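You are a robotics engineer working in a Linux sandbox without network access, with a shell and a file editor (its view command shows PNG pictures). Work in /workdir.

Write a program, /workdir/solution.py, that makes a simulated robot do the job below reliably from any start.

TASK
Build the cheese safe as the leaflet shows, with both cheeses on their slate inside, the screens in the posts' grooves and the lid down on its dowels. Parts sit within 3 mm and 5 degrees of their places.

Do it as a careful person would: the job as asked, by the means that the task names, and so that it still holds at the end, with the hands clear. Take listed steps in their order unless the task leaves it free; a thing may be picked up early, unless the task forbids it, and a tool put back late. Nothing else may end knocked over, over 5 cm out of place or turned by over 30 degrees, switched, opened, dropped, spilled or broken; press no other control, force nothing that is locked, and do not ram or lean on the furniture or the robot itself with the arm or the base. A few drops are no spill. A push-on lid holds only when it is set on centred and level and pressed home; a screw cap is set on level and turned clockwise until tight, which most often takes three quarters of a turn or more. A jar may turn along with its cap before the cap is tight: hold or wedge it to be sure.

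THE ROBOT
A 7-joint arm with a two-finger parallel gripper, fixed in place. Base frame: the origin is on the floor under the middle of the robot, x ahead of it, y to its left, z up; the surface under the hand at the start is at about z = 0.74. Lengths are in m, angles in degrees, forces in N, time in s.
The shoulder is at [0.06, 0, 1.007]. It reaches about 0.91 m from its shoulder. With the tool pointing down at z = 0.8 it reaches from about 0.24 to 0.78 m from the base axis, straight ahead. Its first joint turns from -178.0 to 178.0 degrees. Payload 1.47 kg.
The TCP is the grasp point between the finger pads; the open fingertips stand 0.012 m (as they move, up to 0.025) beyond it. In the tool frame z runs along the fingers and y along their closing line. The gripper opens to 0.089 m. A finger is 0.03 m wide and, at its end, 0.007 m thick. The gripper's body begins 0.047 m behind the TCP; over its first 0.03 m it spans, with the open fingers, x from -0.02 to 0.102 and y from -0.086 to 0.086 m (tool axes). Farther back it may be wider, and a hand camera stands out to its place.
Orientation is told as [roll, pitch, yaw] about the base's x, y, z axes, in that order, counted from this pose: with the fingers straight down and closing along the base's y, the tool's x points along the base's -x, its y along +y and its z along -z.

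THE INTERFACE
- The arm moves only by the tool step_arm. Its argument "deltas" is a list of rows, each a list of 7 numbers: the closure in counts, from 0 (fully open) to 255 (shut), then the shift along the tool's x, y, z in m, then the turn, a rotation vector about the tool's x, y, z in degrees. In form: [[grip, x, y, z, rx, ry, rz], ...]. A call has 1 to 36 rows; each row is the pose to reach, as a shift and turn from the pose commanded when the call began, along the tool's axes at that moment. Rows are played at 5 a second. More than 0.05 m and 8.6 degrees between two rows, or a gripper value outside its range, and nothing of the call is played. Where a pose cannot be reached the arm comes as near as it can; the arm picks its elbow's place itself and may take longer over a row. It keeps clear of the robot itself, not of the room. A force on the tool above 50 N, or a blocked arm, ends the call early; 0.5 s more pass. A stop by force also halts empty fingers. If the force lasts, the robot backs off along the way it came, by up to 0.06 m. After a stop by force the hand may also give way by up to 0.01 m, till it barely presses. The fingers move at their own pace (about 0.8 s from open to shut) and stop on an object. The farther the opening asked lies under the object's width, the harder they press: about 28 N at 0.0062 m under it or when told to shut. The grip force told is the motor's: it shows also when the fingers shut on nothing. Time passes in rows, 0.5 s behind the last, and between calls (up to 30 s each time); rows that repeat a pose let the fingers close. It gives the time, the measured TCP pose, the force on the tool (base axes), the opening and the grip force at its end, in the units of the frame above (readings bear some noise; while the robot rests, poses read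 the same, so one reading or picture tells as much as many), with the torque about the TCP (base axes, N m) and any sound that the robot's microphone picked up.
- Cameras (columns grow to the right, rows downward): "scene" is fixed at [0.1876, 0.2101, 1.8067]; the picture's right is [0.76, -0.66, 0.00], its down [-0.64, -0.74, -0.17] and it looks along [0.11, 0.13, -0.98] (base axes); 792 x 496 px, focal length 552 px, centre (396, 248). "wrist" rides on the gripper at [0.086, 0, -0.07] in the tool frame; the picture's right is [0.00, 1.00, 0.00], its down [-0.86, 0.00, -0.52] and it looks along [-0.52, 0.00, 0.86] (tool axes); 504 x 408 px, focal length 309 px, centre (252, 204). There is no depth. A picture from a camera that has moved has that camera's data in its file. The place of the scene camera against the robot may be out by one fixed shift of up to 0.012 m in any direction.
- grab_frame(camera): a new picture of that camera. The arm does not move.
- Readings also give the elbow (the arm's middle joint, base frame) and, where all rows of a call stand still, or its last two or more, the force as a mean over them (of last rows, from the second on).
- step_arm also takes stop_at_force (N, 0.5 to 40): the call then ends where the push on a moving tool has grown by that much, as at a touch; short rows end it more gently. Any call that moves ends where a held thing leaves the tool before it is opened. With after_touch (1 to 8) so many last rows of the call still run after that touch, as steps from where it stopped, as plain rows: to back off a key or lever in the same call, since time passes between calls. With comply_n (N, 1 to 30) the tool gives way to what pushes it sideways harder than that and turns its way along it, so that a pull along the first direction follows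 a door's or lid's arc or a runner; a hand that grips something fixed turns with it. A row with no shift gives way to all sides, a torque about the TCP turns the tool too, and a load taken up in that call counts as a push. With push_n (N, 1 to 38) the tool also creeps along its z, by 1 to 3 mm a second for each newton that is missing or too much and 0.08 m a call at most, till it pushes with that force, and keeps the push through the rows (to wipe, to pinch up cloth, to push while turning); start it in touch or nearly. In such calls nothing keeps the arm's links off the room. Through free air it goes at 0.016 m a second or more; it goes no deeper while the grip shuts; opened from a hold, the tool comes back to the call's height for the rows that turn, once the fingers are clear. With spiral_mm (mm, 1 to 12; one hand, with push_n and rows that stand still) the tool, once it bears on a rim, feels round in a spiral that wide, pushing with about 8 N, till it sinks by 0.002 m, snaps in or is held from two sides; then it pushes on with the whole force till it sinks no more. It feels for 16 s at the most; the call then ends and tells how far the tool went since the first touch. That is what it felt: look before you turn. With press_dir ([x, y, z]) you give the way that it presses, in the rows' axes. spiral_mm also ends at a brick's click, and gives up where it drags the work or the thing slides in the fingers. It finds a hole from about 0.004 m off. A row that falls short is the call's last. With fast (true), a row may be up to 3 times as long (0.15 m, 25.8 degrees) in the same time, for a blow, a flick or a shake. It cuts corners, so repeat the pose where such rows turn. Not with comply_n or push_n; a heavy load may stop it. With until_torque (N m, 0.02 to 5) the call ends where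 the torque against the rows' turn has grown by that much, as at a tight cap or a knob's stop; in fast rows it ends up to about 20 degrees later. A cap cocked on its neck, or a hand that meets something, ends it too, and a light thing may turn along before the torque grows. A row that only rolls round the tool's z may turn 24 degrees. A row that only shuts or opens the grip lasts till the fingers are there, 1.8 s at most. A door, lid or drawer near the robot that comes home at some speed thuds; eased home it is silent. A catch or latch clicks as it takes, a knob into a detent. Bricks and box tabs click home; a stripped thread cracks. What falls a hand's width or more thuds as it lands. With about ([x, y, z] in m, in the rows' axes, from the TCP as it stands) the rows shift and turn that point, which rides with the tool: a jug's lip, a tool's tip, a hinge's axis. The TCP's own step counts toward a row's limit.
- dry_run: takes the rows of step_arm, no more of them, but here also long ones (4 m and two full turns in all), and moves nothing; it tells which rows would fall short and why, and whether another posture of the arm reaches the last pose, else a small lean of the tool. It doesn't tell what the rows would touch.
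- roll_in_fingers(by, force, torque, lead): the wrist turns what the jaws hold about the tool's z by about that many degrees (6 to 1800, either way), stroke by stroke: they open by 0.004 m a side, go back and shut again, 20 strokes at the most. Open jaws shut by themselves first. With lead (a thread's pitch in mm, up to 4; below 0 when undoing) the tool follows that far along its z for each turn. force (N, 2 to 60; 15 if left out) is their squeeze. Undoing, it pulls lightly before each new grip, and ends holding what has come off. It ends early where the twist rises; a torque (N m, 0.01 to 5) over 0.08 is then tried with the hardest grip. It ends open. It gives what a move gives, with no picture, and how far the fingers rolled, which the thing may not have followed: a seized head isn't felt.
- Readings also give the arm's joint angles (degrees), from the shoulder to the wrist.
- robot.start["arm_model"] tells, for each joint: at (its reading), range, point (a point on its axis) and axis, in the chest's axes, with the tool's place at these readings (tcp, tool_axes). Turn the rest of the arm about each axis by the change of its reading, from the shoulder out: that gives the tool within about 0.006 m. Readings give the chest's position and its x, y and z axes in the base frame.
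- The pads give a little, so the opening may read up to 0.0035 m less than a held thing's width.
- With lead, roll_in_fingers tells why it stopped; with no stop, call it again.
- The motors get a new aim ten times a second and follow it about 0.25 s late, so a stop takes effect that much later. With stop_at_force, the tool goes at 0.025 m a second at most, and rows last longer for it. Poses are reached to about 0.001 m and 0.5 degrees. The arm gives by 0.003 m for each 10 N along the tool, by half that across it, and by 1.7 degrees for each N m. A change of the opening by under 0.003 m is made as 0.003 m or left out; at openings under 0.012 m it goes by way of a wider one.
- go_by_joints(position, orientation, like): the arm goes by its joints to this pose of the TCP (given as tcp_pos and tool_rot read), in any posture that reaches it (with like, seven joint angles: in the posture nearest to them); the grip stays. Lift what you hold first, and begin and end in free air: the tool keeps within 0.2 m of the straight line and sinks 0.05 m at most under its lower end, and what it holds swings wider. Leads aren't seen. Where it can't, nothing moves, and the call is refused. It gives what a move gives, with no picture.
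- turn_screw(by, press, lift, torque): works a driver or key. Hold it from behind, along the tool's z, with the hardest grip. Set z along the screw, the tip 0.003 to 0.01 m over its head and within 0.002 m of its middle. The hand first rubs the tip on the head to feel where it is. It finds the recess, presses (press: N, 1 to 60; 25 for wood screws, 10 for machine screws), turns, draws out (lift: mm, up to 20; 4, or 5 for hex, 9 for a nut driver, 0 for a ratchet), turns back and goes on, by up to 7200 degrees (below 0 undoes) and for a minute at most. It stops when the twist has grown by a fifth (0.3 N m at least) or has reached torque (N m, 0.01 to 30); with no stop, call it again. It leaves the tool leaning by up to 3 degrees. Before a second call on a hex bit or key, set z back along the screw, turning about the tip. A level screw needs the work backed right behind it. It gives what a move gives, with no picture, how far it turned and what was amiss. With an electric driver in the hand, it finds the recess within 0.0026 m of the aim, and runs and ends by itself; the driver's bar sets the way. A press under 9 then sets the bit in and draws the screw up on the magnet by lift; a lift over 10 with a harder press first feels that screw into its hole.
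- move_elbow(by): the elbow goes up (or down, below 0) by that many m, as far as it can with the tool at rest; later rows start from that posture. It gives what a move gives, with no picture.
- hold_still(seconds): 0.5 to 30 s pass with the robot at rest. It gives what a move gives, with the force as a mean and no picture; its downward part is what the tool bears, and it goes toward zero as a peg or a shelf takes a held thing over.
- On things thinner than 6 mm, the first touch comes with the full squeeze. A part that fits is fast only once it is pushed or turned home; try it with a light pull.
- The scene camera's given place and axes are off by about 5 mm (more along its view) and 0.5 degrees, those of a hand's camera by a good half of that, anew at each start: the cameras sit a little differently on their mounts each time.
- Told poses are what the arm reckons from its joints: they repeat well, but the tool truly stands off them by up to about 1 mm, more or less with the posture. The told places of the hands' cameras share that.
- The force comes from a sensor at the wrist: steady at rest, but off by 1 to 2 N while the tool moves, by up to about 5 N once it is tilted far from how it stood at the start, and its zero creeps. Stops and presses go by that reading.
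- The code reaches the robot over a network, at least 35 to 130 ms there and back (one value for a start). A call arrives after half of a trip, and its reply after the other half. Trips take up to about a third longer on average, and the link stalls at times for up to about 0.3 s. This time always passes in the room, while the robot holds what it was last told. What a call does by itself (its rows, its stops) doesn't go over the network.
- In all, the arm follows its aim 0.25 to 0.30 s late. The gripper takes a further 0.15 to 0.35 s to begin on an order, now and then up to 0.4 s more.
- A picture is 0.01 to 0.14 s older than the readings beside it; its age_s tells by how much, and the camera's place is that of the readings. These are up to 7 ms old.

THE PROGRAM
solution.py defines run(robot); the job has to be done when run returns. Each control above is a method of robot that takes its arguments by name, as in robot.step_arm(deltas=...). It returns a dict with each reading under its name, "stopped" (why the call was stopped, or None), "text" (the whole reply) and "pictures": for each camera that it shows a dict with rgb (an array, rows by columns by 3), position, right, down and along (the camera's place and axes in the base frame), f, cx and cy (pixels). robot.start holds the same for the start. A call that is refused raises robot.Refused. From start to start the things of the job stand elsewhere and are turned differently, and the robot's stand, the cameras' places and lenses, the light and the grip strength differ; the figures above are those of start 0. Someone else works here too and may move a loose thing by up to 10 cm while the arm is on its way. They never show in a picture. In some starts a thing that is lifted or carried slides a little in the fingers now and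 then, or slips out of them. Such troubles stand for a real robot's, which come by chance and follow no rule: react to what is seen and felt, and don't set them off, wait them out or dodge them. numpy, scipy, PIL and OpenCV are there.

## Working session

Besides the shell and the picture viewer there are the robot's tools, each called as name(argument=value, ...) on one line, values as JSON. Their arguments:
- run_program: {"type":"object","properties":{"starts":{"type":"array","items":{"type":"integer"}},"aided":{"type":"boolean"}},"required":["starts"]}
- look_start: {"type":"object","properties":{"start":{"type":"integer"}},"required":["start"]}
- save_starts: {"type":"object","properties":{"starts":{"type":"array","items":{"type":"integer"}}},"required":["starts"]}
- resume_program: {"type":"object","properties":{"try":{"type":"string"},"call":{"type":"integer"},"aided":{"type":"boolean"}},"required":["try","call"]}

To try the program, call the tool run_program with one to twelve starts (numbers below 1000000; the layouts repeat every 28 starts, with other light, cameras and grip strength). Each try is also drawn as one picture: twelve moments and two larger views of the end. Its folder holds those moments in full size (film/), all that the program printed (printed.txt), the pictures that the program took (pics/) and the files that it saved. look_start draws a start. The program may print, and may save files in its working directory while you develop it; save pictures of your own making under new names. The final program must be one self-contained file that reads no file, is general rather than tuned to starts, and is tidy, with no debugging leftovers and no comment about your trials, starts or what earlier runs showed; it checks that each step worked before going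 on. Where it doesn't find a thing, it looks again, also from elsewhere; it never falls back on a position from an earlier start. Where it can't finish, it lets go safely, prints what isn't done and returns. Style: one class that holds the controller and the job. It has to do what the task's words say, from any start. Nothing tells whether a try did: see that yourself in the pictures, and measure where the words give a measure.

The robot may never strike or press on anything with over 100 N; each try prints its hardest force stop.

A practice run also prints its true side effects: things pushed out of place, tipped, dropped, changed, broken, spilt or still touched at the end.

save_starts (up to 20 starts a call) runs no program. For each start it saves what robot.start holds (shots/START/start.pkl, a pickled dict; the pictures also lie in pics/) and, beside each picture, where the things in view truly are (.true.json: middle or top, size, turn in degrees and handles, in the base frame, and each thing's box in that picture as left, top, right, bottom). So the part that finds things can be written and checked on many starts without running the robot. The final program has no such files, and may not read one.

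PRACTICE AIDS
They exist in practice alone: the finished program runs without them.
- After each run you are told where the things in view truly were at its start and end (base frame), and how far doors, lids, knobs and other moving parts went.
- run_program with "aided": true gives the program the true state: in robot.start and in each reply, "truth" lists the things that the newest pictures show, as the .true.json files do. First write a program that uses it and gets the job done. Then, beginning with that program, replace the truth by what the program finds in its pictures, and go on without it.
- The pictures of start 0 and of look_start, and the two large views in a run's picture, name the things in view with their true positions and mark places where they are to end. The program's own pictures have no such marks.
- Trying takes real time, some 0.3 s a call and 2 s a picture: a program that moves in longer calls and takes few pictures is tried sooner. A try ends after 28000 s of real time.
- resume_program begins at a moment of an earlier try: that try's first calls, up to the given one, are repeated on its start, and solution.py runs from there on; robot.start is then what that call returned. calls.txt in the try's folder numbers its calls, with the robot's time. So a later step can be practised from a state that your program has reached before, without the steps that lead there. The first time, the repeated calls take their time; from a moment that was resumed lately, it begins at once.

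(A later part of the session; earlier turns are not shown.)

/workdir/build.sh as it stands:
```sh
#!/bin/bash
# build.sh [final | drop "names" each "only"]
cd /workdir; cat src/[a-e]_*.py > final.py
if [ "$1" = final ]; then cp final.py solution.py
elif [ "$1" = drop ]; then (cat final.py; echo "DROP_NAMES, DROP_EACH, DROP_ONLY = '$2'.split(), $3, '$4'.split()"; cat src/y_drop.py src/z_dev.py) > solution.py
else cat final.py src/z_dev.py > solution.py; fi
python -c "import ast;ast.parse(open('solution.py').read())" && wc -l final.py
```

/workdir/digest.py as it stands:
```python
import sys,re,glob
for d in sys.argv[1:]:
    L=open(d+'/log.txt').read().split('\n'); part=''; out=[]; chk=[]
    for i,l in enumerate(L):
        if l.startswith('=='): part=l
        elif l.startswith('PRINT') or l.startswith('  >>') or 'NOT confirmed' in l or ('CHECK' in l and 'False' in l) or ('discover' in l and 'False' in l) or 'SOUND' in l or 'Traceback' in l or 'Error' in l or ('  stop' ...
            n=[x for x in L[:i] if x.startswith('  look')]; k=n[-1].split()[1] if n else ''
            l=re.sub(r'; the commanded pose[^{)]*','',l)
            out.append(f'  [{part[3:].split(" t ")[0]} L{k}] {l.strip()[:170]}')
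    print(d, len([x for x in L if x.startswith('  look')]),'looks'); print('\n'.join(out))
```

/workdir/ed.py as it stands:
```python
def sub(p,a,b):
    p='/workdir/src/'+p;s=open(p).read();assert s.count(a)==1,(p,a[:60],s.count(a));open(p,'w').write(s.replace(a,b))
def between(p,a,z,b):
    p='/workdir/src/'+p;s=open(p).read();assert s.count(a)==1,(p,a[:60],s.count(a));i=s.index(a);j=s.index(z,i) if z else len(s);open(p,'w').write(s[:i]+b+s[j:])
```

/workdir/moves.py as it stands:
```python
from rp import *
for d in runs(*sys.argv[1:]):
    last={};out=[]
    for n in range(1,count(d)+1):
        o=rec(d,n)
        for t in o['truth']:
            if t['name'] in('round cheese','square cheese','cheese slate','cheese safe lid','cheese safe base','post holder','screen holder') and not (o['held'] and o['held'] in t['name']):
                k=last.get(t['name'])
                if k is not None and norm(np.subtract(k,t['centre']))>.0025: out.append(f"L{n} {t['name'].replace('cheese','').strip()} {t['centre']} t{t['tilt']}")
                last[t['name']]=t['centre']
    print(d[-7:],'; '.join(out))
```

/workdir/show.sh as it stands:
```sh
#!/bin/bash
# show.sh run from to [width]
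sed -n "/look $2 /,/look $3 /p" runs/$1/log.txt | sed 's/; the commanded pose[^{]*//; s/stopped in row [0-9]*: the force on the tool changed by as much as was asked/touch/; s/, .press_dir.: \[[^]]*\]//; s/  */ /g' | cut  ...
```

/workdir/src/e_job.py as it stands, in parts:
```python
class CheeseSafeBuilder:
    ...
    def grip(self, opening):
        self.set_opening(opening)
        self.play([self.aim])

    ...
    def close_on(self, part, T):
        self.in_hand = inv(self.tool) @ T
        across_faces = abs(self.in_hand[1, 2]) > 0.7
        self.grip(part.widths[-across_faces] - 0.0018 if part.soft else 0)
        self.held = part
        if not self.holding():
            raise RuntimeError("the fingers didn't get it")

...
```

run_program(starts=[3,4,6,7,8,9,10,23], aided=true)

```text
start 3: the program crashed; ended at 329 s after 170 calls; force stops 0; side effects: none; picture: runs/023_start3/film.png
truly, at the start (base frame, m): cheese safe base middle [0.363, 0.437, 0.75], turned -108.0 degrees; grooved post middle [-0.001, 0.61, 0.818], turned -57.0 degrees; grooved post middle [0.031, 0.562, 0.818], turned -57.0 degrees; grooved post middle [0.062, 0.513, 0.818], turned -57.0 degrees; grooved post middle [0.094, 0.464, 0.818], turned -57.0 degrees; short screen middle [0.2, 0.617, 0.805], turned -44.0 degrees; short screen middle [0.228, 0.646, 0.805], turned -44.0 degrees; long screen middle [0.256, 0.675, 0.805], turned -44.0 degrees; long screen middle [0.284, 0.703, 0.805], turned -44.0 degrees; cheese slate middle [0.408, 0.133, 0.775], turned -58.0 degrees; round cheese middle [0.184, 0.304, 0.755], turned 130.0 degrees; square cheese middle [0.479, 0.011, 0.753], turned -21.0 degrees; cheese safe lid middle [0.592, 0.193, 0.762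], turned -48.0 degrees; post holder middle [0.047, 0.537, 0.75], turned -57.0 degrees; screen holder middle [0.242, 0.66, 0.754], turned -44.0 degrees
truly, at the end (base frame, m): cheese safe base middle [0.363, 0.437, 0.75], turned -108.0 degrees; grooved post middle [0.275, 0.376, 0.818], turned -108.0 degrees; grooved post middle [0.399, 0.336, 0.818], turned -107.0 degrees; grooved post middle [0.327, 0.538, 0.818], turned -108.0 degrees; grooved post middle [0.451, 0.498, 0.818], turned -18.0 degrees; short screen middle [0.2, 0.617, 0.805], turned -44.0 degrees; short screen middle [0.228, 0.646, 0.805], turned -44.0 degrees; long screen middle [0.256, 0.675, 0.805], turned -44.0 degrees; long screen middle [0.284, 0.703, 0.805], turned -44.0 degrees; cheese slate middle [0.363, 0.438, 0.795], turned 72.0 degrees; round cheese middle [0.184, 0.304, 0.755], turned 130.0 degrees; square cheese middle [0.479, 0.011, 0.753], turned -21.0 degrees; cheese safe lid middle [0.592, 0.193, 0.762], turned -48.0 degrees; post holder middle [0.047, 0.538, 0.75], turned -57.0 degrees; screen holder middle [0.242, 0.66, 0.754], turned -44.0 degrees
slate: PRACTICE DROP; trying again
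Traceback (most recent call last):
  File "solution.py", line 1413, in run
    try: CheeseSafeBuilder(robot).run()
         ~~~~~~~~~~~~~~~~~~~~~~~~~~~~^^
  File "solution.py", line 1320, in run
    self.install(part)
    ~~~~~~~~~~~~^^^^^^
  File "solution.py", line 1379, in g
    r = f(self, *a, **k)
  File "solution.py", line 1275, in install
    if self.attempt(part):
       ~~~~~~~~~~~~^^^^^^
  File "solution.py", line 1251, in attempt
    self.take(part)
    ~~~~~~~~~^^^^^^
  File "solution.py", line 1082, in take
    self.close_on(part, part.pose)
    ~~~~~~~~~~~~~^^^^^^^^^^^^^^^^^
  File "solution.py", line 1092, in close_on
    self.grip(part.widths[-across_faces] - 0.0018 if part.soft else 0)
                          ^^^^^^^^^^^^^
TypeError: The numpy boolean negative, the `-` operator, is not supported, use the `~` operator or the logical_not function instead.

start 4: the program crashed; ended at 392 s after 197 calls; force stops 0; side effects: none; picture: runs/023_start4/film.png
truly, at the start (base frame, m): cheese safe base middle [0.409, 0.398, 0.75], turned 145.0 degrees; grooved post middle [0.089, 0.619, 0.818], turned -40.0 degrees; grooved post middle [0.134, 0.582, 0.818], turned -40.0 degrees; grooved post middle [0.178, 0.545, 0.818], turned -40.0 degrees; grooved post middle [0.223, 0.508, 0.818], turned -40.0 degrees; short screen middle [0.256, 0.616, 0.805], turned -60.0 degrees; short screen middle [0.291, 0.636, 0.805], turned -60.0 degrees; long screen middle [0.326, 0.656, 0.805], turned -60.0 degrees; long screen middle [0.36, 0.676, 0.805], turned -60.0 degrees; cheese slate middle [0.417, 0.131, 0.775], turned -63.0 degrees; round cheese middle [0.323, 0.227, 0.755], turned 0.0 degrees; square cheese middle [0.516, -0.043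, 0.753], turned -148.0 degrees; cheese safe lid middle [0.613, 0.206, 0.762], turned -51.0 degrees; post holder middle [0.156, 0.564, 0.75], turned -40.0 degrees; screen holder middle [0.308, 0.646, 0.754], turned -60.0 degrees
truly, at the end (base frame, m): cheese safe base middle [0.408, 0.397, 0.75], turned 145.0 degrees; grooved post middle [0.301, 0.393, 0.818], turned -36.0 degrees; grooved post middle [0.44, 0.295, 0.818], turned -35.0 degrees; grooved post middle [0.376, 0.499, 0.818], turned -35.0 degrees; grooved post middle [0.515, 0.402, 0.818], turned -125.0 degrees; short screen middle [0.256, 0.616, 0.805], turned -60.0 degrees; short screen middle [0.291, 0.636, 0.805], turned -60.0 degrees; long screen middle [0.326, 0.656, 0.805], turned -60.0 degrees; long screen middle [0.36, 0.676, 0.805], turned -60.0 degrees; cheese slate middle [0.408, 0.398, 0.795], turned -35.0 degrees; round cheese middle [0.323, 0.227, 0.755], turned 0.0 degrees; square cheese middle [0.516, -0.043, 0.753], turned -148.0 degrees; cheese safe lid middle [0.613, 0.206, 0.762], turned -51.0 degrees; post holder middle [0.156, 0.564, 0.75], turned -40.0 degrees; screen holder middle [0.308, 0.646, 0.754], turned -60.0 degrees; cheese safe leaflet middle [0.677, 0.505, 0.873], turned -59.0 degrees
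slate: PRACTICE DROP; trying again
Traceback (most recent call last):
  File "solution.py", line 1413, in run
    try: CheeseSafeBuilder(robot).run()
         ~~~~~~~~~~~~~~~~~~~~~~~~~~~~^^
  File "solution.py", line 1320, in run
    self.install(part)
    ~~~~~~~~~~~~^^^^^^
  File "solution.py", line 1379, in g
    r = f(self, *a, **k)
  File "solution.py", line 1275, in install
    if self.attempt(part):
       ~~~~~~~~~~~~^^^^^^
  File "solution.py", line 1251, in attempt
    self.take(part)
    ~~~~~~~~~^^^^^^
  File "solution.py", line 1082, in take
    self.close_on(part, part.pose)
    ~~~~~~~~~~~~~^^^^^^^^^^^^^^^^^
  File "solution.py", line 1092, in close_on
    self.grip(part.widths[-across_faces] - 0.0018 if part.soft else 0)
                          ^^^^^^^^^^^^^
TypeError: The numpy boolean negative, the `-` operator, is not supported, use the `~` operator or the logical_not function instead.

start 6: the program crashed; ended at 400 s after 192 calls; force stops 0; side effects: none; picture: runs/023_start6/film.png
truly, at the start (base frame, m): cheese safe base middle [0.46, 0.313, 0.75], turned -155.0 degrees; grooved post middle [0.116, 0.541, 0.818], turned -46.0 degrees; grooved post middle [0.156, 0.499, 0.818], turned -46.0 degrees; grooved post middle [0.196, 0.457, 0.818], turned -46.0 degrees; grooved post middle [0.236, 0.416, 0.818], turned -46.0 degrees; short screen middle [0.252, 0.538, 0.805], turned -49.0 degrees; short screen middle [0.283, 0.564, 0.805], turned -49.0 degrees; long screen middle [0.313, 0.59, 0.805], turned -49.0 degrees; long screen middle [0.343, 0.616, 0.805], turned -49.0 degrees; cheese slate middle [0.474, 0.075, 0.775], turned -55.0 degrees; round cheese middle [0.553, -0.107, 0.755], turned 106.0 degrees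; square cheese middle [0.588, -0.037, 0.753], turned 137.0 degrees; cheese safe lid middle [0.699, 0.132, 0.762], turned -72.0 degrees
truly, at the end (base frame, m): cheese safe base middle [0.46, 0.313, 0.75], turned -155.0 degrees; grooved post middle [0.411, 0.217, 0.818], turned -65.0 degrees; grooved post middle [0.355, 0.335, 0.818], turned -65.0 degrees; grooved post middle [0.564, 0.29, 0.818], turned -65.0 degrees; grooved post middle [0.509, 0.407, 0.818], turned -65.0 degrees; short screen middle [0.252, 0.538, 0.805], turned -49.0 degrees; short screen middle [0.283, 0.564, 0.805], turned -49.0 degrees; long screen middle [0.313, 0.59, 0.805], turned -49.0 degrees; long screen middle [0.343, 0.616, 0.805], turned -49.0 degrees; cheese slate middle [0.46, 0.312, 0.795], turned 25.0 degrees; round cheese middle [0.553, -0.107, 0.755], turned 106.0 degrees; square cheese middle [0.588, -0.037, 0.753], turned 137.0 degrees; cheese safe lid middle [0.699, 0.132, 0.762], turned -72.0 degrees
slate: PRACTICE DROP; trying again
Traceback (most recent call last):
  File "solution.py", line 1413, in run
    try: CheeseSafeBuilder(robot).run()
         ~~~~~~~~~~~~~~~~~~~~~~~~~~~~^^
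  File "solution.py", line 1320, in run
    self.install(part)
    ~~~~~~~~~~~~^^^^^^
  File "solution.py", line 1379, in g
    r = f(self, *a, **k)
  File "solution.py", line 1275, in install
    if self.attempt(part):
       ~~~~~~~~~~~~^^^^^^
  File "solution.py", line 1251, in attempt
    self.take(part)
    ~~~~~~~~~^^^^^^
  File "solution.py", line 1082, in take
    self.close_on(part, part.pose)
    ~~~~~~~~~~~~~^^^^^^^^^^^^^^^^^
  File "solution.py", line 1092, in close_on
    self.grip(part.widths[-across_faces] - 0.0018 if part.soft else 0)
                          ^^^^^^^^^^^^^
TypeError: The numpy boolean negative, the `-` operator, is not supported, use the `~` operator or the logical_not function instead.

start 7: the program crashed; ended at 321 s after 173 calls; force stops 0; side effects: none; picture: runs/023_start7/film.png
truly, at the start (base frame, m): cheese safe base middle [0.367, 0.481, 0.75], turned 5.0 degrees; grooved post middle [-0.01, 0.614, 0.818], turned -46.0 degrees; grooved post middle [0.03, 0.572, 0.818], turned -46.0 degrees; grooved post middle [0.07, 0.53, 0.818], turned -46.0 degrees; grooved post middle [0.11, 0.488, 0.818], turned -46.0 degrees; short screen middle [0.109, 0.677, 0.805], turned -51.0 degrees; short screen middle [0.141, 0.702, 0.805], turned -51.0 degrees; long screen middle [0.172, 0.727, 0.805], turned -51.0 degrees; long screen middle [0.203, 0.752, 0.805], turned -51.0 degrees; cheese slate middle [0.427, 0.216, 0.775], turned -43.0 degrees; round cheese middle [0.408, 0.107, 0.755], turned 138.0 degrees; square cheese middle [0.504, 0.055, 0.753], turned -42.0 degrees; cheese safe lid middle [0.632, 0.267, 0.762], turned -136.0 degrees
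truly, at the end (base frame, m): cheese safe base middle [0.367, 0.481, 0.75], turned 5.0 degrees; grooved post middle [0.287, 0.409, 0.818], turned 5.0 degrees; grooved post middle [0.457, 0.423, 0.818], turned -175.0 degrees; grooved post middle [0.277, 0.539, 0.818], turned -85.0 degrees; grooved post middle [0.446, 0.553, 0.818], turned 5.0 degrees; short screen middle [0.109, 0.677, 0.805], turned -51.0 degrees; short screen middle [0.141, 0.702, 0.805], turned -51.0 degrees; long screen middle [0.172, 0.727, 0.805], turned -51.0 degrees; long screen middle [0.203, 0.752, 0.805], turned -51.0 degrees; cheese slate middle [0.367, 0.481, 0.795], turned 5.0 degrees; round cheese middle [0.408, 0.107, 0.755], turned 138.0 degrees; square cheese middle [0.504, 0.055, 0.753], turned -42.0 degrees; cheese safe lid middle [0.632, 0.267, 0.762], turned -136.0 degrees
slate: PRACTICE DROP; trying again
Traceback (most recent call last):
  File "solution.py", line 1413, in run
    try: CheeseSafeBuilder(robot).run()
         ~~~~~~~~~~~~~~~~~~~~~~~~~~~~^^
  File "solution.py", line 1320, in run
    self.install(part)
    ~~~~~~~~~~~~^^^^^^
  File "solution.py", line 1379, in g
    r = f(self, *a, **k)
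  File "solution.py", line 1275, in install
    if self.attempt(part):
       ~~~~~~~~~~~~^^^^^^
  File "solution.py", line 1251, in attempt
    self.take(part)
    ~~~~~~~~~^^^^^^
  File "solution.py", line 1082, in take
    self.close_on(part, part.pose)
    ~~~~~~~~~~~~~^^^^^^^^^^^^^^^^^
  File "solution.py", line 1092, in close_on
    self.grip(part.widths[-across_faces] - 0.0018 if part.soft else 0)
                          ^^^^^^^^^^^^^
TypeError: The numpy boolean negative, the `-` operator, is not supported, use the `~` operator or the logical_not function instead.

start 8: the program crashed; ended at 331 s after 177 calls; force stops 0; side effects: none; picture: runs/023_start8/film.png
truly, at the start (base frame, m): cheese safe base middle [0.482, 0.165, 0.75], turned -93.0 degrees; grooved post middle [0.305, 0.534, 0.818], turned -86.0 degrees; grooved post middle [0.309, 0.476, 0.818], turned -86.0 degrees; grooved post middle [0.312, 0.418, 0.818], turned -86.0 degrees; grooved post middle [0.316, 0.36, 0.818], turned -86.0 degrees; short screen middle [0.435, 0.492, 0.805], turned -93.0 degrees; short screen middle [0.475, 0.49, 0.805], turned -93.0 degrees; long screen middle [0.515, 0.488, 0.805], turned -93.0 degrees; long screen middle [0.555, 0.486, 0.805], turned -93.0 degrees; cheese slate middle [0.392, -0.046, 0.775], turned -165.0 degrees; round cheese middle [0.453, -0.167, 0.755], turned 28.0 degrees; square cheese middle [0.442, -0.253, 0.753], turned -101.0 degrees; cheese safe lid middle [0.615, -0.128, 0.762], turned 9.0 degrees; post holder middle [0.311, 0.447, 0.75], turned -86.0 degrees; screen holder middle [0.495, 0.489, 0.754], turned -93.0 degrees; cheese safe leaflet middle [0.791, 0.295, 0.873], turned -83.0 degrees
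truly, at the end (base frame, m): cheese safe base middle [0.482, 0.165, 0.75], turned -93.0 degrees; grooved post middle [0.412, 0.084, 0.818], turned -94.0 degrees; grooved post middle [0.421, 0.254, 0.818], turned -93.0 degrees; grooved post middle [0.542, 0.077, 0.818], turned -93.0 degrees; grooved post middle [0.551, 0.247, 0.818], turned 177.0 degrees; short screen middle [0.435, 0.492, 0.805], turned -93.0 degrees; short screen middle [0.475, 0.49, 0.805], turned -93.0 degrees; long screen middle [0.515, 0.488, 0.805], turned -93.0 degrees; long screen middle [0.555, 0.486, 0.805], turned -93.0 degrees; cheese slate middle [0.483, 0.166, 0.795], turned -93.0 degrees; round cheese middle [0.453, -0.167, 0.755], turned 28.0 degrees; square cheese middle [0.442, -0.253, 0.753], turned -101.0 degrees; cheese safe lid middle [0.615, -0.128, 0.762], turned 9.0 degrees
slate: PRACTICE DROP; trying again
Traceback (most recent call last):
  File "solution.py", line 1413, in run
    try: CheeseSafeBuilder(robot).run()
         ~~~~~~~~~~~~~~~~~~~~~~~~~~~~^^
  File "solution.py", line 1320, in run
    self.install(part)
    ~~~~~~~~~~~~^^^^^^
  File "solution.py", line 1379, in g
    r = f(self, *a, **k)
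  File "solution.py", line 1275, in install
    if self.attempt(part):
       ~~~~~~~~~~~~^^^^^^
  File "solution.py", line 1251, in attempt
    self.take(part)
    ~~~~~~~~~^^^^^^
  File "solution.py", line 1082, in take
    self.close_on(part, part.pose)
    ~~~~~~~~~~~~~^^^^^^^^^^^^^^^^^
  File "solution.py", line 1092, in close_on
    self.grip(part.widths[-across_faces] - 0.0018 if part.soft else 0)
                          ^^^^^^^^^^^^^
TypeError: The numpy boolean negative, the `-` operator, is not supported, use the `~` operator or the logical_not function instead.

start 9: the program crashed; ended at 325 s after 167 calls; force stops 0; side effects: none; picture: runs/023_start9/film.png
truly, at the start (base frame, m): cheese safe base middle [0.345, 0.394, 0.75], turned -60.0 degrees; grooved post middle [0.025, 0.624, 0.818], turned -42.0 degrees; grooved post middle [0.068, 0.585, 0.818], turned -42.0 degrees; grooved post middle [0.111, 0.546, 0.818], turned -42.0 degrees; grooved post middle [0.154, 0.507, 0.818], turned -42.0 degrees; short screen middle [0.216, 0.627, 0.805], turned -43.0 degrees; short screen middle [0.243, 0.657, 0.805], turned -43.0 degrees; long screen middle [0.27, 0.686, 0.805], turned -43.0 degrees; long screen middle [0.297, 0.715, 0.805], turned -43.0 degrees; cheese slate middle [0.421, 0.141, 0.775], turned 98.0 degrees; round cheese middle [0.451, -0.014, 0.755], turned -127.0 degrees; square cheese middle [0.534, 0.011, 0.753], turned -65.0 degrees; cheese safe lid middle [0.585, 0.224, 0.762], turned -54.0 degrees
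truly, at the end (base frame, m): cheese safe base middle [0.345, 0.394, 0.75], turned -60.0 degrees; grooved post middle [0.332, 0.288, 0.818], turned -60.0 degrees; grooved post middle [0.246, 0.435, 0.818], turned -59.0 degrees; grooved post middle [0.444, 0.353, 0.818], turned -60.0 degrees; grooved post middle [0.358, 0.5, 0.818], turned -59.0 degrees; short screen middle [0.216, 0.627, 0.805], turned -43.0 degrees; short screen middle [0.243, 0.657, 0.805], turned -43.0 degrees; long screen middle [0.27, 0.686, 0.805], turned -43.0 degrees; long screen middle [0.297, 0.715, 0.805], turned -43.0 degrees; cheese slate middle [0.346, 0.395, 0.795], turned 120.0 degrees; round cheese middle [0.451, -0.014, 0.755], turned -127.0 degrees; square cheese middle [0.534, 0.011, 0.753], turned -65.0 degrees; cheese safe lid middle [0.585, 0.224, 0.762], turned -54.0 degrees
slate: PRACTICE DROP; trying again
Traceback (most recent call last):
  File "solution.py", line 1413, in run
    try: CheeseSafeBuilder(robot).run()
         ~~~~~~~~~~~~~~~~~~~~~~~~~~~~^^
  File "solution.py", line 1320, in run
    self.install(part)
    ~~~~~~~~~~~~^^^^^^
  File "solution.py", line 1379, in g
    r = f(self, *a, **k)
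  File "solution.py", line 1275, in install
    if self.attempt(part):
       ~~~~~~~~~~~~^^^^^^
  File "solution.py", line 1251, in attempt
    self.take(part)
    ~~~~~~~~~^^^^^^
  File "solution.py", line 1082, in take
    self.close_on(part, part.pose)
    ~~~~~~~~~~~~~^^^^^^^^^^^^^^^^^
  File "solution.py", line 1092, in close_on
    self.grip(part.widths[-across_faces] - 0.0018 if part.soft else 0)
                          ^^^^^^^^^^^^^
TypeError: The numpy boolean negative, the `-` operator, is not supported, use the `~` operator or the logical_not function instead.

start 10: the program crashed; ended at 331 s after 170 calls; force stops 0; side effects: none; picture: runs/023_start10/film.png
truly, at the start (base frame, m): cheese safe base middle [0.385, 0.32, 0.75], turned 128.0 degrees; grooved post middle [0.081, 0.595, 0.818], turned -45.0 degrees; grooved post middle [0.123, 0.554, 0.818], turned -45.0 degrees; grooved post middle [0.164, 0.513, 0.818], turned -45.0 degrees; grooved post middle [0.205, 0.472, 0.818], turned -45.0 degrees; short screen middle [0.308, 0.564, 0.805], turned -40.0 degrees; short screen middle [0.333, 0.595, 0.805], turned -40.0 degrees; long screen middle [0.359, 0.626, 0.805], turned -40.0 degrees; long screen middle [0.385, 0.656, 0.805], turned -40.0 degrees; cheese slate middle [0.417, 0.098, 0.775], turned -59.0 degrees; round cheese middle [0.365, 0.016, 0.755], turned 131.0 degrees; square cheese middle [0.457, -0.06, 0.753], turned -107.0 degrees; cheese safe lid middle [0.639, 0.101, 0.762], turned -136.0 degrees; cheese safe leaflet middle [0.688, 0.524, 0.873], turned -55.0 degrees; screen holder middle [0.346, 0.61, 0.754], turned -40.0 degrees
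truly, at the end (base frame, m): cheese safe base middle [0.385, 0.32, 0.75], turned 127.0 degrees; grooved post middle [0.385, 0.213, 0.818], turned -53.0 degrees; grooved post middle [0.281, 0.348, 0.818], turned -52.0 degrees; grooved post middle [0.488, 0.292, 0.818], turned -53.0 degrees; grooved post middle [0.385, 0.427, 0.818], turned -142.0 degrees; short screen middle [0.308, 0.564, 0.805], turned -40.0 degrees; short screen middle [0.333, 0.595, 0.805], turned -40.0 degrees; long screen middle [0.359, 0.626, 0.805], turned -40.0 degrees; long screen middle [0.385, 0.656, 0.805], turned -40.0 degrees; cheese slate middle [0.385, 0.321, 0.795], turned -53.0 degrees; round cheese middle [0.365, 0.016, 0.755], turned 131.0 degrees; square cheese middle [0.457, -0.06, 0.753], turned -107.0 degrees; cheese safe lid middle [0.639, 0.101, 0.762], turned -136.0 degrees
slate: PRACTICE DROP; trying again
Traceback (most recent call last):
  File "solution.py", line 1413, in run
    try: CheeseSafeBuilder(robot).run()
         ~~~~~~~~~~~~~~~~~~~~~~~~~~~~^^
  File "solution.py", line 1320, in run
    self.install(part)
    ~~~~~~~~~~~~^^^^^^
  File "solution.py", line 1379, in g
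    r = f(self, *a, **k)
  File "solution.py", line 1275, in install
    if self.attempt(part):
       ~~~~~~~~~~~~^^^^^^
  File "solution.py", line 1251, in attempt
    self.take(part)
    ~~~~~~~~~^^^^^^
  File "solution.py", line 1082, in take
    self.close_on(part, part.pose)
    ~~~~~~~~~~~~~^^^^^^^^^^^^^^^^^
  File "solution.py", line 1092, in close_on
    self.grip(part.widths[-across_faces] - 0.0018 if part.soft else 0)
                          ^^^^^^^^^^^^^
TypeError: The numpy boolean negative, the `-` operator, is not supported, use the `~` operator or the logical_not function instead.

start 23: the program crashed; ended at 320 s after 168 calls; force stops 0; side effects: none; picture: runs/023_start23/film.png
truly, at the start (base frame, m): cheese safe base middle [0.262, 0.485, 0.75], turned 47.0 degrees; grooved post middle [-0.125, 0.576, 0.818], turned -20.0 degrees; grooved post middle [-0.07, 0.556, 0.818], turned -20.0 degrees; grooved post middle [-0.016, 0.536, 0.818], turned -20.0 degrees; grooved post middle [0.039, 0.516, 0.818], turned -20.0 degrees; short screen middle [0.103, 0.617, 0.805], turned -19.0 degrees; short screen middle [0.116, 0.655, 0.805], turned -19.0 degrees; long screen middle [0.129, 0.693, 0.805], turned -19.0 degrees; long screen middle [0.141, 0.73, 0.805], turned -19.0 degrees; cheese slate middle [0.42, 0.198, 0.775], turned 145.0 degrees; round cheese middle [0.576, 0.173, 0.755], turned -172.0 degrees; square cheese middle [0.663, 0.276, 0.753], turned -40.0 degrees; cheese safe lid middle [0.485, 0.398, 0.762], turned -123.0 degrees; post holder middle [-0.043, 0.546, 0.75], turned -20.0 degrees; screen holder middle [0.122, 0.674, 0.754], turned -19.0 degrees
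truly, at the end (base frame, m): cheese safe base middle [0.261, 0.483, 0.75], turned 46.0 degrees; grooved post middle [0.25, 0.376, 0.818], turned -44.0 degrees; grooved post middle [0.155, 0.466, 0.818], turned -44.0 degrees; grooved post middle [0.367, 0.5, 0.818], turned -41.0 degrees; grooved post middle [0.273, 0.589, 0.818], turned -134.0 degrees; short screen middle [0.103, 0.617, 0.805], turned -19.0 degrees; short screen middle [0.116, 0.655, 0.805], turned -19.0 degrees; long screen middle [0.129, 0.693, 0.805], turned -19.0 degrees; long screen middle [0.141, 0.73, 0.805], turned -19.0 degrees; cheese slate middle [0.261, 0.483, 0.795], turned -134.0 degrees; round cheese middle [0.576, 0.173, 0.755], turned -172.0 degrees; square cheese middle [0.663, 0.276, 0.753], turned -40.0 degrees; cheese safe lid middle [0.485, 0.398, 0.762], turned -123.0 degrees
slate: PRACTICE DROP; trying again
Traceback (most recent call last):
  File "solution.py", line 1413, in run
    try: CheeseSafeBuilder(robot).run()
         ~~~~~~~~~~~~~~~~~~~~~~~~~~~~^^
  File "solution.py", line 1320, in run
    self.install(part)
    ~~~~~~~~~~~~^^^^^^
  File "solution.py", line 1379, in g
    r = f(self, *a, **k)
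  File "solution.py", line 1275, in install
    if self.attempt(part):
       ~~~~~~~~~~~~^^^^^^
  File "solution.py", line 1251, in attempt
    self.take(part)
    ~~~~~~~~~^^^^^^
  File "solution.py", line 1082, in take
    self.close_on(part, part.pose)
    ~~~~~~~~~~~~~^^^^^^^^^^^^^^^^^
  File "solution.py", line 1092, in close_on
    self.grip(part.widths[-across_faces] - 0.0018 if part.soft else 0)
                          ^^^^^^^^^^^^^
TypeError: The numpy boolean negative, the `-` operator, is not supported, use the `~` operator or the logical_not function instead.
```

```bash
cd /workdir; python digest.py $(ls -dv runs/023_*) | grep -v "SOUND\|confirmed base\|>> find\|PRACTICE\|is built" | cut -c1-130; python moves.py 023 | sed 's/; /\n/g' | grep -v "t0$" | tr '\n' ';'
```

```text
runs/023_start3 52 looks
  [round cheese L52] Traceback (most recent call last):
  [round cheese L52] TypeError: The numpy boolean negative, the `-` operator, is not supported, use the `~` operator or the logica
runs/023_start4 61 looks
  [post L26] >> work_in post
  [post L27] stop stopped in row 2: it sank and bears again, or is held from two sides{'push_n': 14, 'spiral_mm': 3, 'press_dir': 
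  [slate L46] >> set_aside slate
  [round cheese L61] Traceback (most recent call last):
  [round cheese L61] TypeError: The numpy boolean negative, the `-` operator, is not supported, use the `~` operator or the logica
runs/023_start6 62 looks
  [slate L42] discover slate False ([0.481, 0.2, 0.924], 169, 0, '| vs truth [ -5.6  52.3 173.9] yaw 14.7 tilt 8')
  [round cheese L62] Traceback (most recent call last):
  [round cheese L62] TypeError: The numpy boolean negative, the `-` operator, is not supported, use the `~` operator or the logica
runs/023_start7 56 looks
  [round cheese L56] Traceback (most recent call last):
  [round cheese L56] TypeError: The numpy boolean negative, the `-` operator, is not supported, use the `~` operator or the logica
runs/023_start8 54 looks
  [round cheese L54] Traceback (most recent call last):
  [round cheese L54] TypeError: The numpy boolean negative, the `-` operator, is not supported, use the `~` operator or the logica
runs/023_start9 53 looks
  [round cheese L53] Traceback (most recent call last):
  [round cheese L53] TypeError: The numpy boolean negative, the `-` operator, is not supported, use the `~` operator or the logica
runs/023_start10 54 looks
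  [round cheese L54] Traceback (most recent call last):
  [round cheese L54] TypeError: The numpy boolean negative, the `-` operator, is not supported, use the `~` operator or the logica
runs/023_start23 52 looks
  [round cheese L52] Traceback (most recent call last):
  [round cheese L52] TypeError: The numpy boolean negative, the `-` operator, is not supported, use the `~` operator or the logica
_start4 L41 slate [0.327, 0.334, 0.777] t106;L47 slate [0.204, 0.416, 0.787] t10;_start6 L39 slate [0.487, 0.148, 0.786] t8;_start9 L39 slate [0.407, 0.251, 0.788] t10;
```

```bash
cd /workdir && python - <<'EOF'
from ed import *
sub('e_job.py','''        across_faces = abs(self.in_hand[1, 2]) > 0.7
        self.grip(part.widths[-across_faces] - 0.0018 if part.soft else 0)''','''        width = part.widths[-1 if abs(self.in_hand[1, 2]) > 0.7 else 0]
        self.grip(width - 0.0018 if part.soft else 0)''')
EOF
./build.sh drop "cheese" 1 ""; ./show.sh 023_start4 24 28 | cut -c1-170
```

```text
1334 final.py
 look 24 call 71 t=145.5 z=0.869 r=0.568 tw=30 tilt=0 J3=14 open=0.0239 gf=27.9
 match post q=0.75 moved [-0.1 0.1 0.3 0.3 0. -0.2] | vs truth [0.2 0.1 1.1] yaw 0.5 tilt 0
 match post q=0.74 moved [-0.1 1.5 1.4 0.9 0.1 -0.3] | vs truth [-0.3 -0.4 -1.7] yaw 0.4 tilt 0
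 match base q=0.00 moved [-0. 0. 0. 0. 0. 0.] | vs truth [0.5 0.3 0. ] yaw -0.1 tilt 0
 NOT confirmed base [0.45]
 HELD post True [ -0.6 0.2 -90.4] tilt 0.1 foot z 0.0384 T [0.0, -0.04, 0.0]
 look 25 call 73 t=153.2 z=0.869 r=0.498 tw=12 tilt=0 J3=11 open=0.0239 gf=27.9
 match post q=0.91 moved [ 0.4 -0.5 0.2 -0.1 -0. -0.1] | vs truth [0.1 0.9 1.1] yaw -0.2 tilt 0
 match post q=0.72 moved [ 0.4 0.7 1.5 0.6 0. -0.1] | vs truth [-0.3 0.4 -1.6] yaw -0.2 tilt 0
 match base q=0.96 moved [0. 0. 0. 0. 0. 0.] | vs truth [0.5 0.3 0. ] yaw -0.1 tilt 0
 HELD post True [ -1.1 -0.2 -90.2] tilt 0.1 foot z 0.0384 T [-0.02, -0.01, 0.0]
 look 26 call 77 t=164.7 z=0.867 r=0.480 tw=-17 tilt=0 J3=2 open=0.0239 gf=27.8
 match post q=0.88 moved [ 0.3 0.4 -0.3 0. 0. 0.1] | vs truth [-0.2 0.3 0.6] yaw -0.1 tilt 0
 match post q=0.76 moved [ 0.2 1.6 1. 0.7 0.1 -0. ] | vs truth [-0.5 -0.1 -2. ] yaw -0.1 tilt 0
 match base q=0.94 moved [ 0.4 -0. 0. 0. 0. -0. ] | vs truth [0.2 0.6 0. ] yaw -0.2 tilt 0
 HELD post True [ -0.7 -0.4 -90.5] tilt 0.1 foot z 0.0369 T [0.0, 0.0, 0.01]
 stop touch{'stop_at_force': 8} short [-0.6 -0.3 25.6 0. -0.1 0.1] F [-0.2, -0.1, -0.1] open 0.0239 t 167.3 call 79
 >> work_in post
 look 27 call 80 t=167.3 z=0.861 r=0.482 tw=-17 tilt=0 J3=2 open=0.0239 gf=27.5
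 match post q=0.89 moved [-0.4 0.1 -0.2 0.1 0.1 -0. ] | vs truth [0.1 0.7 1.2] yaw -0.1 tilt 0
 match post q=0.79 moved [-0.4 1.3 1.1 0.8 0.1 -0.1] | vs truth [-0.3 0.3 -1.6] yaw -0.2 tilt 0
 match base q=0.91 moved [-0.2 -0.4 0. 0. 0. 0. ] | vs truth [0.6 0.9 0. ] yaw -0.1 tilt 0
 HELD post True [ -0.6 -0.1 -90.7] tilt 0.1 foot z 0.0304 T [0.01, 0.02, 0.01]
 stop stopped in row 2: it sank and bears again, or is held from two sides{'push_n': 14, 'spiral_mm': 3} short [ -0.9 0.4 -10.5 -0. 0.1 0. ] F [-1.6, 
 t: 170.4 tcp_pos: [0.4408, 0.296, 0.8506] tool_rot: [0.1, 0.0, -125.1] force: [-1.6, -1.5, 1.9] mean force: [-1.29, -0.84, 6.5] wrist_torque: [-0.14,
 stop touch{'stop_at_force': 8} short [-3.1 -0.1 14.9 0.2 -0.6 0. ] F [1.1, 1.0, -0.2] open 0.0239 t 171.6 call 82
 let go; in base [-85.3 61.2 19.9]
 grip 0.0420 -> 0.042 0.0 F [0.0, -0.1, 0.1]
 look 28 call 85 t=174.9 z=0.921 r=0.484 tw=-17 tilt=1 J3=2 open=0.042 gf=0.0
```

run_program(starts=[4], aided=true)

```text
start 4: the program ran to its end; ended at 659 s after 366 calls; force stops 0; side effects: none; picture: runs/024_start4/film.png
truly, at the start (base frame, m): cheese safe base middle [0.409, 0.398, 0.75], turned 145.0 degrees; grooved post middle [0.089, 0.619, 0.818], turned -40.0 degrees; grooved post middle [0.134, 0.582, 0.818], turned -40.0 degrees; grooved post middle [0.178, 0.545, 0.818], turned -40.0 degrees; grooved post middle [0.223, 0.508, 0.818], turned -40.0 degrees; short screen middle [0.256, 0.616, 0.805], turned -60.0 degrees; short screen middle [0.291, 0.636, 0.805], turned -60.0 degrees; long screen middle [0.326, 0.656, 0.805], turned -60.0 degrees; long screen middle [0.36, 0.676, 0.805], turned -60.0 degrees; cheese slate middle [0.417, 0.131, 0.775], turned -63.0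 degrees; round cheese middle [0.323, 0.227, 0.755], turned 0.0 degrees; square cheese middle [0.516, -0.043, 0.753], turned -148.0 degrees; cheese safe lid middle [0.613, 0.206, 0.762], turned -51.0 degrees; post holder middle [0.156, 0.564, 0.75], turned -40.0 degrees; screen holder middle [0.308, 0.646, 0.754], turned -60.0 degrees
truly, at the end (base frame, m): cheese safe base middle [0.408, 0.398, 0.75], turned 145.0 degrees; grooved post middle [0.302, 0.393, 0.818], turned -35.0 degrees; grooved post middle [0.44, 0.296, 0.818], turned -35.0 degrees; grooved post middle [0.376, 0.5, 0.818], turned -36.0 degrees; grooved post middle [0.515, 0.402, 0.818], turned -125.0 degrees; short screen middle [0.478, 0.35, 0.817], turned -125.0 degrees; cheese safe lid middle [0.409, 0.399, 0.897], turned -35.0 degrees; cheese safe leaflet middle [0.677, 0.505, 0.873], turned -59.0 degrees; screen holder middle [0.308, 0.646, 0.754], turned -60.0 degrees
round cheese: PRACTICE DROP; trying again
square cheese: PRACTICE DROP; trying again
The cheese safe is built.
```

run_program(starts=[3,6,7,8,9,10,23], aided=true)

```text
start 3: the program ran to its end; ended at 395 s after 196 calls; force stops 0; side effects: none; picture: runs/025_start3/film.png
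truly, at the start (base frame, m): cheese safe base middle [0.363, 0.437, 0.75], turned -108.0 degrees; grooved post middle [-0.001, 0.61, 0.818], turned -57.0 degrees; grooved post middle [0.031, 0.562, 0.818], turned -57.0 degrees; grooved post middle [0.062, 0.513, 0.818], turned -57.0 degrees; grooved post middle [0.094, 0.464, 0.818], turned -57.0 degrees; short screen middle [0.2, 0.617, 0.805], turned -44.0 degrees; short screen middle [0.228, 0.646, 0.805], turned -44.0 degrees; long screen middle [0.256, 0.675, 0.805], turned -44.0 degrees; long screen middle [0.284, 0.703, 0.805], turned -44.0 degrees; cheese slate middle [0.408, 0.133, 0.775], turned -58.0 degrees; round cheese middle [0.184, 0.304, 0.755], turned 130.0 degrees; square cheese middle [0.479, 0.011, 0.753], turned -21.0 degrees; cheese safe lid middle [0.592, 0.193, 0.762], turned -48.0 degrees; post holder middle [0.047, 0.537, 0.75], turned -57.0 degrees; screen holder middle [0.242, 0.66, 0.754], turned -44.0 degrees
truly, at the end (base frame, m): cheese safe base middle [0.363, 0.438, 0.75], turned -108.0 degrees; grooved post middle [0.275, 0.376, 0.818], turned -108.0 degrees; grooved post middle [0.398, 0.337, 0.818], turned -108.0 degrees; grooved post middle [0.327, 0.538, 0.818], turned -108.0 degrees; grooved post middle [0.451, 0.498, 0.818], turned -18.0 degrees; short screen middle [0.199, 0.618, 0.805], turned -44.0 degrees; short screen middle [0.228, 0.646, 0.805], turned -44.0 degrees; long screen middle [0.256, 0.675, 0.805], turned -44.0 degrees; long screen middle [0.284, 0.703, 0.805], turned -44.0 degrees; cheese slate middle [0.363, 0.438, 0.795], turned 72.0 degrees; round cheese middle [0.231, 0.421, 0.762], turned -139.0 degrees; square cheese middle [0.479, 0.011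, 0.753], turned -21.0 degrees; cheese safe lid middle [0.592, 0.193, 0.762], turned -48.0 degrees; screen holder middle [0.242, 0.66, 0.754], turned -44.0 degrees; post holder middle [0.047, 0.537, 0.75], turned -57.0 degrees; cheese safe leaflet middle [0.535, 0.685, 0.873], turned -54.0 degrees
round cheese: PRACTICE DROP; trying again
Stopped: the hand has no room to take the round cheese.
Not done: round cheese, square cheese, short screen, long screen, lid

start 6: the program ran to its end; ended at 635 s after 343 calls; force stops 0; side effects: none; picture: runs/025_start6/film.png
truly, at the start (base frame, m): cheese safe base middle [0.46, 0.313, 0.75], turned -155.0 degrees; grooved post middle [0.116, 0.541, 0.818], turned -46.0 degrees; grooved post middle [0.156, 0.499, 0.818], turned -46.0 degrees; grooved post middle [0.196, 0.457, 0.818], turned -46.0 degrees; grooved post middle [0.236, 0.416, 0.818], turned -46.0 degrees; short screen middle [0.252, 0.538, 0.805], turned -49.0 degrees; short screen middle [0.283, 0.564, 0.805], turned -49.0 degrees; long screen middle [0.313, 0.59, 0.805], turned -49.0 degrees; long screen middle [0.343, 0.616, 0.805], turned -49.0 degrees; cheese slate middle [0.474, 0.075, 0.775], turned -55.0 degrees; round cheese middle [0.553, -0.107, 0.755], turned 106.0 degrees; square cheese middle [0.588, -0.037, 0.753], turned 137.0 degrees; cheese safe lid middle [0.699, 0.132, 0.762], turned -72.0 degrees
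truly, at the end (base frame, m): cheese safe base middle [0.46, 0.313, 0.75], turned -155.0 degrees; grooved post middle [0.411, 0.218, 0.818], turned -65.0 degrees; grooved post middle [0.356, 0.335, 0.818], turned -65.0 degrees; grooved post middle [0.565, 0.29, 0.818], turned -65.0 degrees; grooved post middle [0.51, 0.407, 0.818], turned -155.0 degrees; short screen middle [0.384, 0.276, 0.817], turned -65.0 degrees; long screen middle [0.489, 0.254, 0.817], turned -155.0 degrees; cheese safe lid middle [0.46, 0.312, 0.897], turned 25.0 degrees; cheese safe leaflet middle [0.567, 0.577, 0.873], turned -51.0 degrees
round cheese: PRACTICE DROP; trying again
square cheese: PRACTICE DROP; trying again
The cheese safe is built.

start 7: the program ran to its end; ended at 681 s after 387 calls; force stops 0; side effects: none; picture: runs/025_start7/film.png
truly, at the start (base frame, m): cheese safe base middle [0.367, 0.481, 0.75], turned 5.0 degrees; grooved post middle [-0.01, 0.614, 0.818], turned -46.0 degrees; grooved post middle [0.03, 0.572, 0.818], turned -46.0 degrees; grooved post middle [0.07, 0.53, 0.818], turned -46.0 degrees; grooved post middle [0.11, 0.488, 0.818], turned -46.0 degrees; short screen middle [0.109, 0.677, 0.805], turned -51.0 degrees; short screen middle [0.141, 0.702, 0.805], turned -51.0 degrees; long screen middle [0.172, 0.727, 0.805], turned -51.0 degrees; long screen middle [0.203, 0.752, 0.805], turned -51.0 degrees; cheese slate middle [0.427, 0.216, 0.775], turned -43.0 degrees; round cheese middle [0.408, 0.107, 0.755], turned 138.0 degrees; square cheese middle [0.504, 0.055, 0.753], turned -42.0 degrees; cheese safe lid middle [0.632, 0.267, 0.762], turned -136.0 degrees
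truly, at the end (base frame, m): cheese safe base middle [0.367, 0.481, 0.75], turned 5.0 degrees; grooved post middle [0.287, 0.41, 0.818], turned 6.0 degrees; grooved post middle [0.457, 0.424, 0.818], turned -175.0 degrees; grooved post middle [0.277, 0.539, 0.818], turned -86.0 degrees; grooved post middle [0.447, 0.553, 0.818], turned 5.0 degrees; cheese safe lid middle [0.367, 0.482, 0.897], turned 5.0 degrees; cheese safe leaflet middle [0.666, 0.581, 0.873], turned -46.0 degrees
round cheese: PRACTICE DROP; trying again
square cheese: PRACTICE DROP; trying again
square cheese: the arm was stopped (stopped in row 17: the held thing left the tool; the commanded pose is now the measured one); trying again
The cheese safe is built.

start 8: the program ran to its end; ended at 643 s after 355 calls; force stops 0; side effects: none; picture: runs/025_start8/film.png
truly, at the start (base frame, m): cheese safe base middle [0.482, 0.165, 0.75], turned -93.0 degrees; grooved post middle [0.305, 0.534, 0.818], turned -86.0 degrees; grooved post middle [0.309, 0.476, 0.818], turned -86.0 degrees; grooved post middle [0.312, 0.418, 0.818], turned -86.0 degrees; grooved post middle [0.316, 0.36, 0.818], turned -86.0 degrees; short screen middle [0.435, 0.492, 0.805], turned -93.0 degrees; short screen middle [0.475, 0.49, 0.805], turned -93.0 degrees; long screen middle [0.515, 0.488, 0.805], turned -93.0 degrees; long screen middle [0.555, 0.486, 0.805], turned -93.0 degrees; cheese slate middle [0.392, -0.046, 0.775], turned -165.0 degrees; round cheese middle [0.453, -0.167, 0.755], turned 28.0 degrees; square cheese middle [0.442, -0.253, 0.753], turned -101.0 degrees; cheese safe lid middle [0.615, -0.128, 0.762], turned 9.0 degrees; post holder middle [0.311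, 0.447, 0.75], turned -86.0 degrees; screen holder middle [0.495, 0.489, 0.754], turned -93.0 degrees; cheese safe leaflet middle [0.791, 0.295, 0.873], turned -83.0 degrees
truly, at the end (base frame, m): cheese safe base middle [0.482, 0.165, 0.75], turned -93.0 degrees; grooved post middle [0.412, 0.084, 0.818], turned -93.0 degrees; grooved post middle [0.422, 0.254, 0.818], turned -93.0 degrees; grooved post middle [0.543, 0.077, 0.818], turned -93.0 degrees; grooved post middle [0.551, 0.247, 0.818], turned -93.0 degrees; cheese safe lid middle [0.482, 0.165, 0.897], turned 87.0 degrees; cheese safe leaflet middle [0.791, 0.295, 0.873], turned -83.0 degrees
round cheese: PRACTICE DROP; trying again
square cheese: PRACTICE DROP; trying again
The cheese safe is built.

start 9: the program ran to its end; ended at 711 s after 369 calls; force stops 0; side effects: none; picture: runs/025_start9/film.png
truly, at the start (base frame, m): cheese safe base middle [0.345, 0.394, 0.75], turned -60.0 degrees; grooved post middle [0.025, 0.624, 0.818], turned -42.0 degrees; grooved post middle [0.068, 0.585, 0.818], turned -42.0 degrees; grooved post middle [0.111, 0.546, 0.818], turned -42.0 degrees; grooved post middle [0.154, 0.507, 0.818], turned -42.0 degrees; short screen middle [0.216, 0.627, 0.805], turned -43.0 degrees; short screen middle [0.243, 0.657, 0.805], turned -43.0 degrees; long screen middle [0.27, 0.686, 0.805], turned -43.0 degrees; long screen middle [0.297, 0.715, 0.805], turned -43.0 degrees; cheese slate middle [0.421, 0.141, 0.775], turned 98.0 degrees; round cheese middle [0.451, -0.014, 0.755], turned -127.0 degrees; square cheese middle [0.534, 0.011, 0.753], turned -65.0 degrees; cheese safe lid middle [0.585, 0.224, 0.762], turned -54.0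 degrees
truly, at the end (base frame, m): cheese safe base middle [0.345, 0.394, 0.75], turned -60.0 degrees; grooved post middle [0.332, 0.288, 0.818], turned -60.0 degrees; grooved post middle [0.246, 0.435, 0.818], turned -59.0 degrees; grooved post middle [0.444, 0.354, 0.818], turned -59.0 degrees; grooved post middle [0.358, 0.501, 0.818], turned -59.0 degrees; short screen middle [0.388, 0.321, 0.817], turned -150.0 degrees; cheese safe lid middle [0.345, 0.394, 0.897], turned -60.0 degrees; cheese safe leaflet middle [0.683, 0.497, 0.873], turned -64.0 degrees
round cheese: PRACTICE DROP; trying again
square cheese: PRACTICE DROP; trying again
lid: it has moved; trying again
The cheese safe is built.

start 10: the program ran to its end; ended at 737 s after 383 calls; force stops 0; side effects: none; picture: runs/025_start10/film.png
truly, at the start (base frame, m): cheese safe base middle [0.385, 0.32, 0.75], turned 128.0 degrees; grooved post middle [0.081, 0.595, 0.818], turned -45.0 degrees; grooved post middle [0.123, 0.554, 0.818], turned -45.0 degrees; grooved post middle [0.164, 0.513, 0.818], turned -45.0 degrees; grooved post middle [0.205, 0.472, 0.818], turned -45.0 degrees; short screen middle [0.308, 0.564, 0.805], turned -40.0 degrees; short screen middle [0.333, 0.595, 0.805], turned -40.0 degrees; long screen middle [0.359, 0.626, 0.805], turned -40.0 degrees; long screen middle [0.385, 0.656, 0.805], turned -40.0 degrees; cheese slate middle [0.417, 0.098, 0.775], turned -59.0 degrees; round cheese middle [0.365, 0.016, 0.755], turned 131.0 degrees; square cheese middle [0.457, -0.06, 0.753], turned -107.0 degrees; cheese safe lid middle [0.639, 0.101, 0.762], turned -136.0 degrees; cheese safe leaflet middle [0.688, 0.524, 0.873], turned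 -55.0 degrees; screen holder middle [0.346, 0.61, 0.754], turned -40.0 degrees
truly, at the end (base frame, m): cheese safe base middle [0.385, 0.32, 0.75], turned 127.0 degrees; grooved post middle [0.385, 0.213, 0.818], turned -53.0 degrees; grooved post middle [0.282, 0.348, 0.818], turned -53.0 degrees; grooved post middle [0.488, 0.292, 0.818], turned -53.0 degrees; grooved post middle [0.385, 0.427, 0.818], turned -53.0 degrees; short screen middle [0.334, 0.387, 0.817], turned 37.0 degrees; short screen middle [0.437, 0.253, 0.817], turned -143.0 degrees; cheese safe lid middle [0.385, 0.32, 0.897], turned -53.0 degrees; cheese safe leaflet middle [0.688, 0.524, 0.873], turned -55.0 degrees
slate: the fingers met something; trying again
round cheese: PRACTICE DROP; trying again
square cheese: PRACTICE DROP; trying again
long screen: the arm was stopped (stopped in row 6: the held thing left the tool; the commanded pose is now the measured one); trying again
The cheese safe is built.

start 23: the program ran to its end; ended at 384 s after 200 calls; force stops 0; side effects: none; picture: runs/025_start23/film.png
truly, at the start (base frame, m): cheese safe base middle [0.262, 0.485, 0.75], turned 47.0 degrees; grooved post middle [-0.125, 0.576, 0.818], turned -20.0 degrees; grooved post middle [-0.07, 0.556, 0.818], turned -20.0 degrees; grooved post middle [-0.016, 0.536, 0.818], turned -20.0 degrees; grooved post middle [0.039, 0.516, 0.818], turned -20.0 degrees; short screen middle [0.103, 0.617, 0.805], turned -19.0 degrees; short screen middle [0.116, 0.655, 0.805], turned -19.0 degrees; long screen middle [0.129, 0.693, 0.805], turned -19.0 degrees; long screen middle [0.141, 0.73, 0.805], turned -19.0 degrees; cheese slate middle [0.42, 0.198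, 0.775], turned 145.0 degrees; round cheese middle [0.576, 0.173, 0.755], turned -172.0 degrees; square cheese middle [0.663, 0.276, 0.753], turned -40.0 degrees; cheese safe lid middle [0.485, 0.398, 0.762], turned -123.0 degrees; post holder middle [-0.043, 0.546, 0.75], turned -20.0 degrees; screen holder middle [0.122, 0.674, 0.754], turned -19.0 degrees
truly, at the end (base frame, m): cheese safe base middle [0.262, 0.484, 0.75], turned 47.0 degrees; grooved post middle [0.251, 0.378, 0.818], turned -43.0 degrees; grooved post middle [0.156, 0.466, 0.818], turned -43.0 degrees; grooved post middle [0.367, 0.502, 0.818], turned -42.0 degrees; grooved post middle [0.272, 0.591, 0.818], turned -43.0 degrees; short screen middle [0.103, 0.617, 0.805], turned -19.0 degrees; short screen middle [0.116, 0.655, 0.805], turned -19.0 degrees; long screen middle [0.129, 0.693, 0.805], turned -19.0 degrees; long screen middle [0.141, 0.73, 0.805], turned -19.0 degrees; cheese slate middle [0.262, 0.484, 0.795], turned -133.0 degrees; round cheese middle [0.236, 0.457, 0.781], turned -77.0 degrees; square cheese middle [0.355, 0.462, 0.773], turned -41.0 degrees; cheese safe lid middle [0.485, 0.398, 0.762], turned -123.0 degrees; cheese safe leaflet middle [0.544, 0.668, 0.873], turned -32.0 degrees; screen holder middle [0.122, 0.674, 0.754], turned -19.0 degrees
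round cheese: PRACTICE DROP; trying again
square cheese: PRACTICE DROP; trying again
Stopped: the hand has no room to take the square cheese.
Not done: round cheese, square cheese, short screen, long screen, lid
```

```bash
cd /workdir; python digest.py $(ls -dv runs/02[45]_*) | grep -v "SOUND\|confirmed base\|>> find\|PRACTICE\|is built" | cut -c1-130; python moves.py 024 025 | sed 's/; /\n/g' | grep -v "t0$" | tr '\n' ';'
```

```text
runs/024_start4 106 looks
  [long screen L92] CHECK 1 long screen False [1.9 0.9 0.5 0.3 0.5 0.2]
runs/025_start3 58 looks
  [round cheese L55] >> set_aside round cheese
  [round cheese L58] PRINT Stopped: the hand has no room to take the round cheese.
  [round cheese L58] PRINT Not done: round cheese, square cheese, short screen, long screen, lid
runs/025_start6 104 looks
  [square cheese L70] CHECK 1 square cheese False [2.  0.4 0.  0.  0.  0.3]
runs/025_start7 113 looks
  [square cheese L67] stop stopped in row 17: the held thing left the tool{} short [ 154.6 -173.5   73.     0.     0.1 -116.6] F [
  [square cheese L67] PRINT square cheese: the arm was stopped (stopped in row 17: the held thing left the tool); trying again
  [long screen L95] >> bring_nearer long screen
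runs/025_start8 103 looks
runs/025_start9 109 looks
  [long screen L80] >> work_in long screen
  [long screen L81] stop None {'push_n': 16, 'spiral_mm': 3, 'press_dir': [-0.20620418539662969, 0.005123437654712015, 0.978495571
  [long screen L82] CHECK 1 long screen False [ 0.2 -0.4 -2.   0.2  0.7  0.2]
  [long screen L86] >> bring_nearer long screen
  [lid L95] NOT confirmed lid [0.35]
  [lid L95] PRINT lid: it has moved; trying again
runs/025_start10 110 looks
  [slate L37] PRINT slate: the fingers met something; trying again
  [long screen L89] >> bring_nearer long screen
  [long screen L89] stop stopped in row 6: the held thing left the tool{} short [ 0.7  0.2 -4.5 -0.1  0.   0.3] F [-0.5, 0.4, 0.0]
  [long screen L89] PRINT long screen: the arm was stopped (stopped in row 6: the held thing left the tool); trying again
  [long screen L94] >> bring_nearer long screen
runs/025_start23 63 looks
  [square cheese L63] PRINT Stopped: the hand has no room to take the square cheese.
  [square cheese L63] PRINT Not done: round cheese, square cheese, short screen, long screen, lid
L50 round [0.388, 0.58, 0.762] t90;L56 round [0.231, 0.421, 0.762] t90;L57 round [0.484, 0.202, 0.781] t180;L46 round [0.388, 0.244, 0.755] t180;L54 round [0.327, 0.427, 0.781] t180;L49 round [0.384, 0.361, 0.765] t1;L60 square [0.355, 0.462, 0.773] t180;
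```

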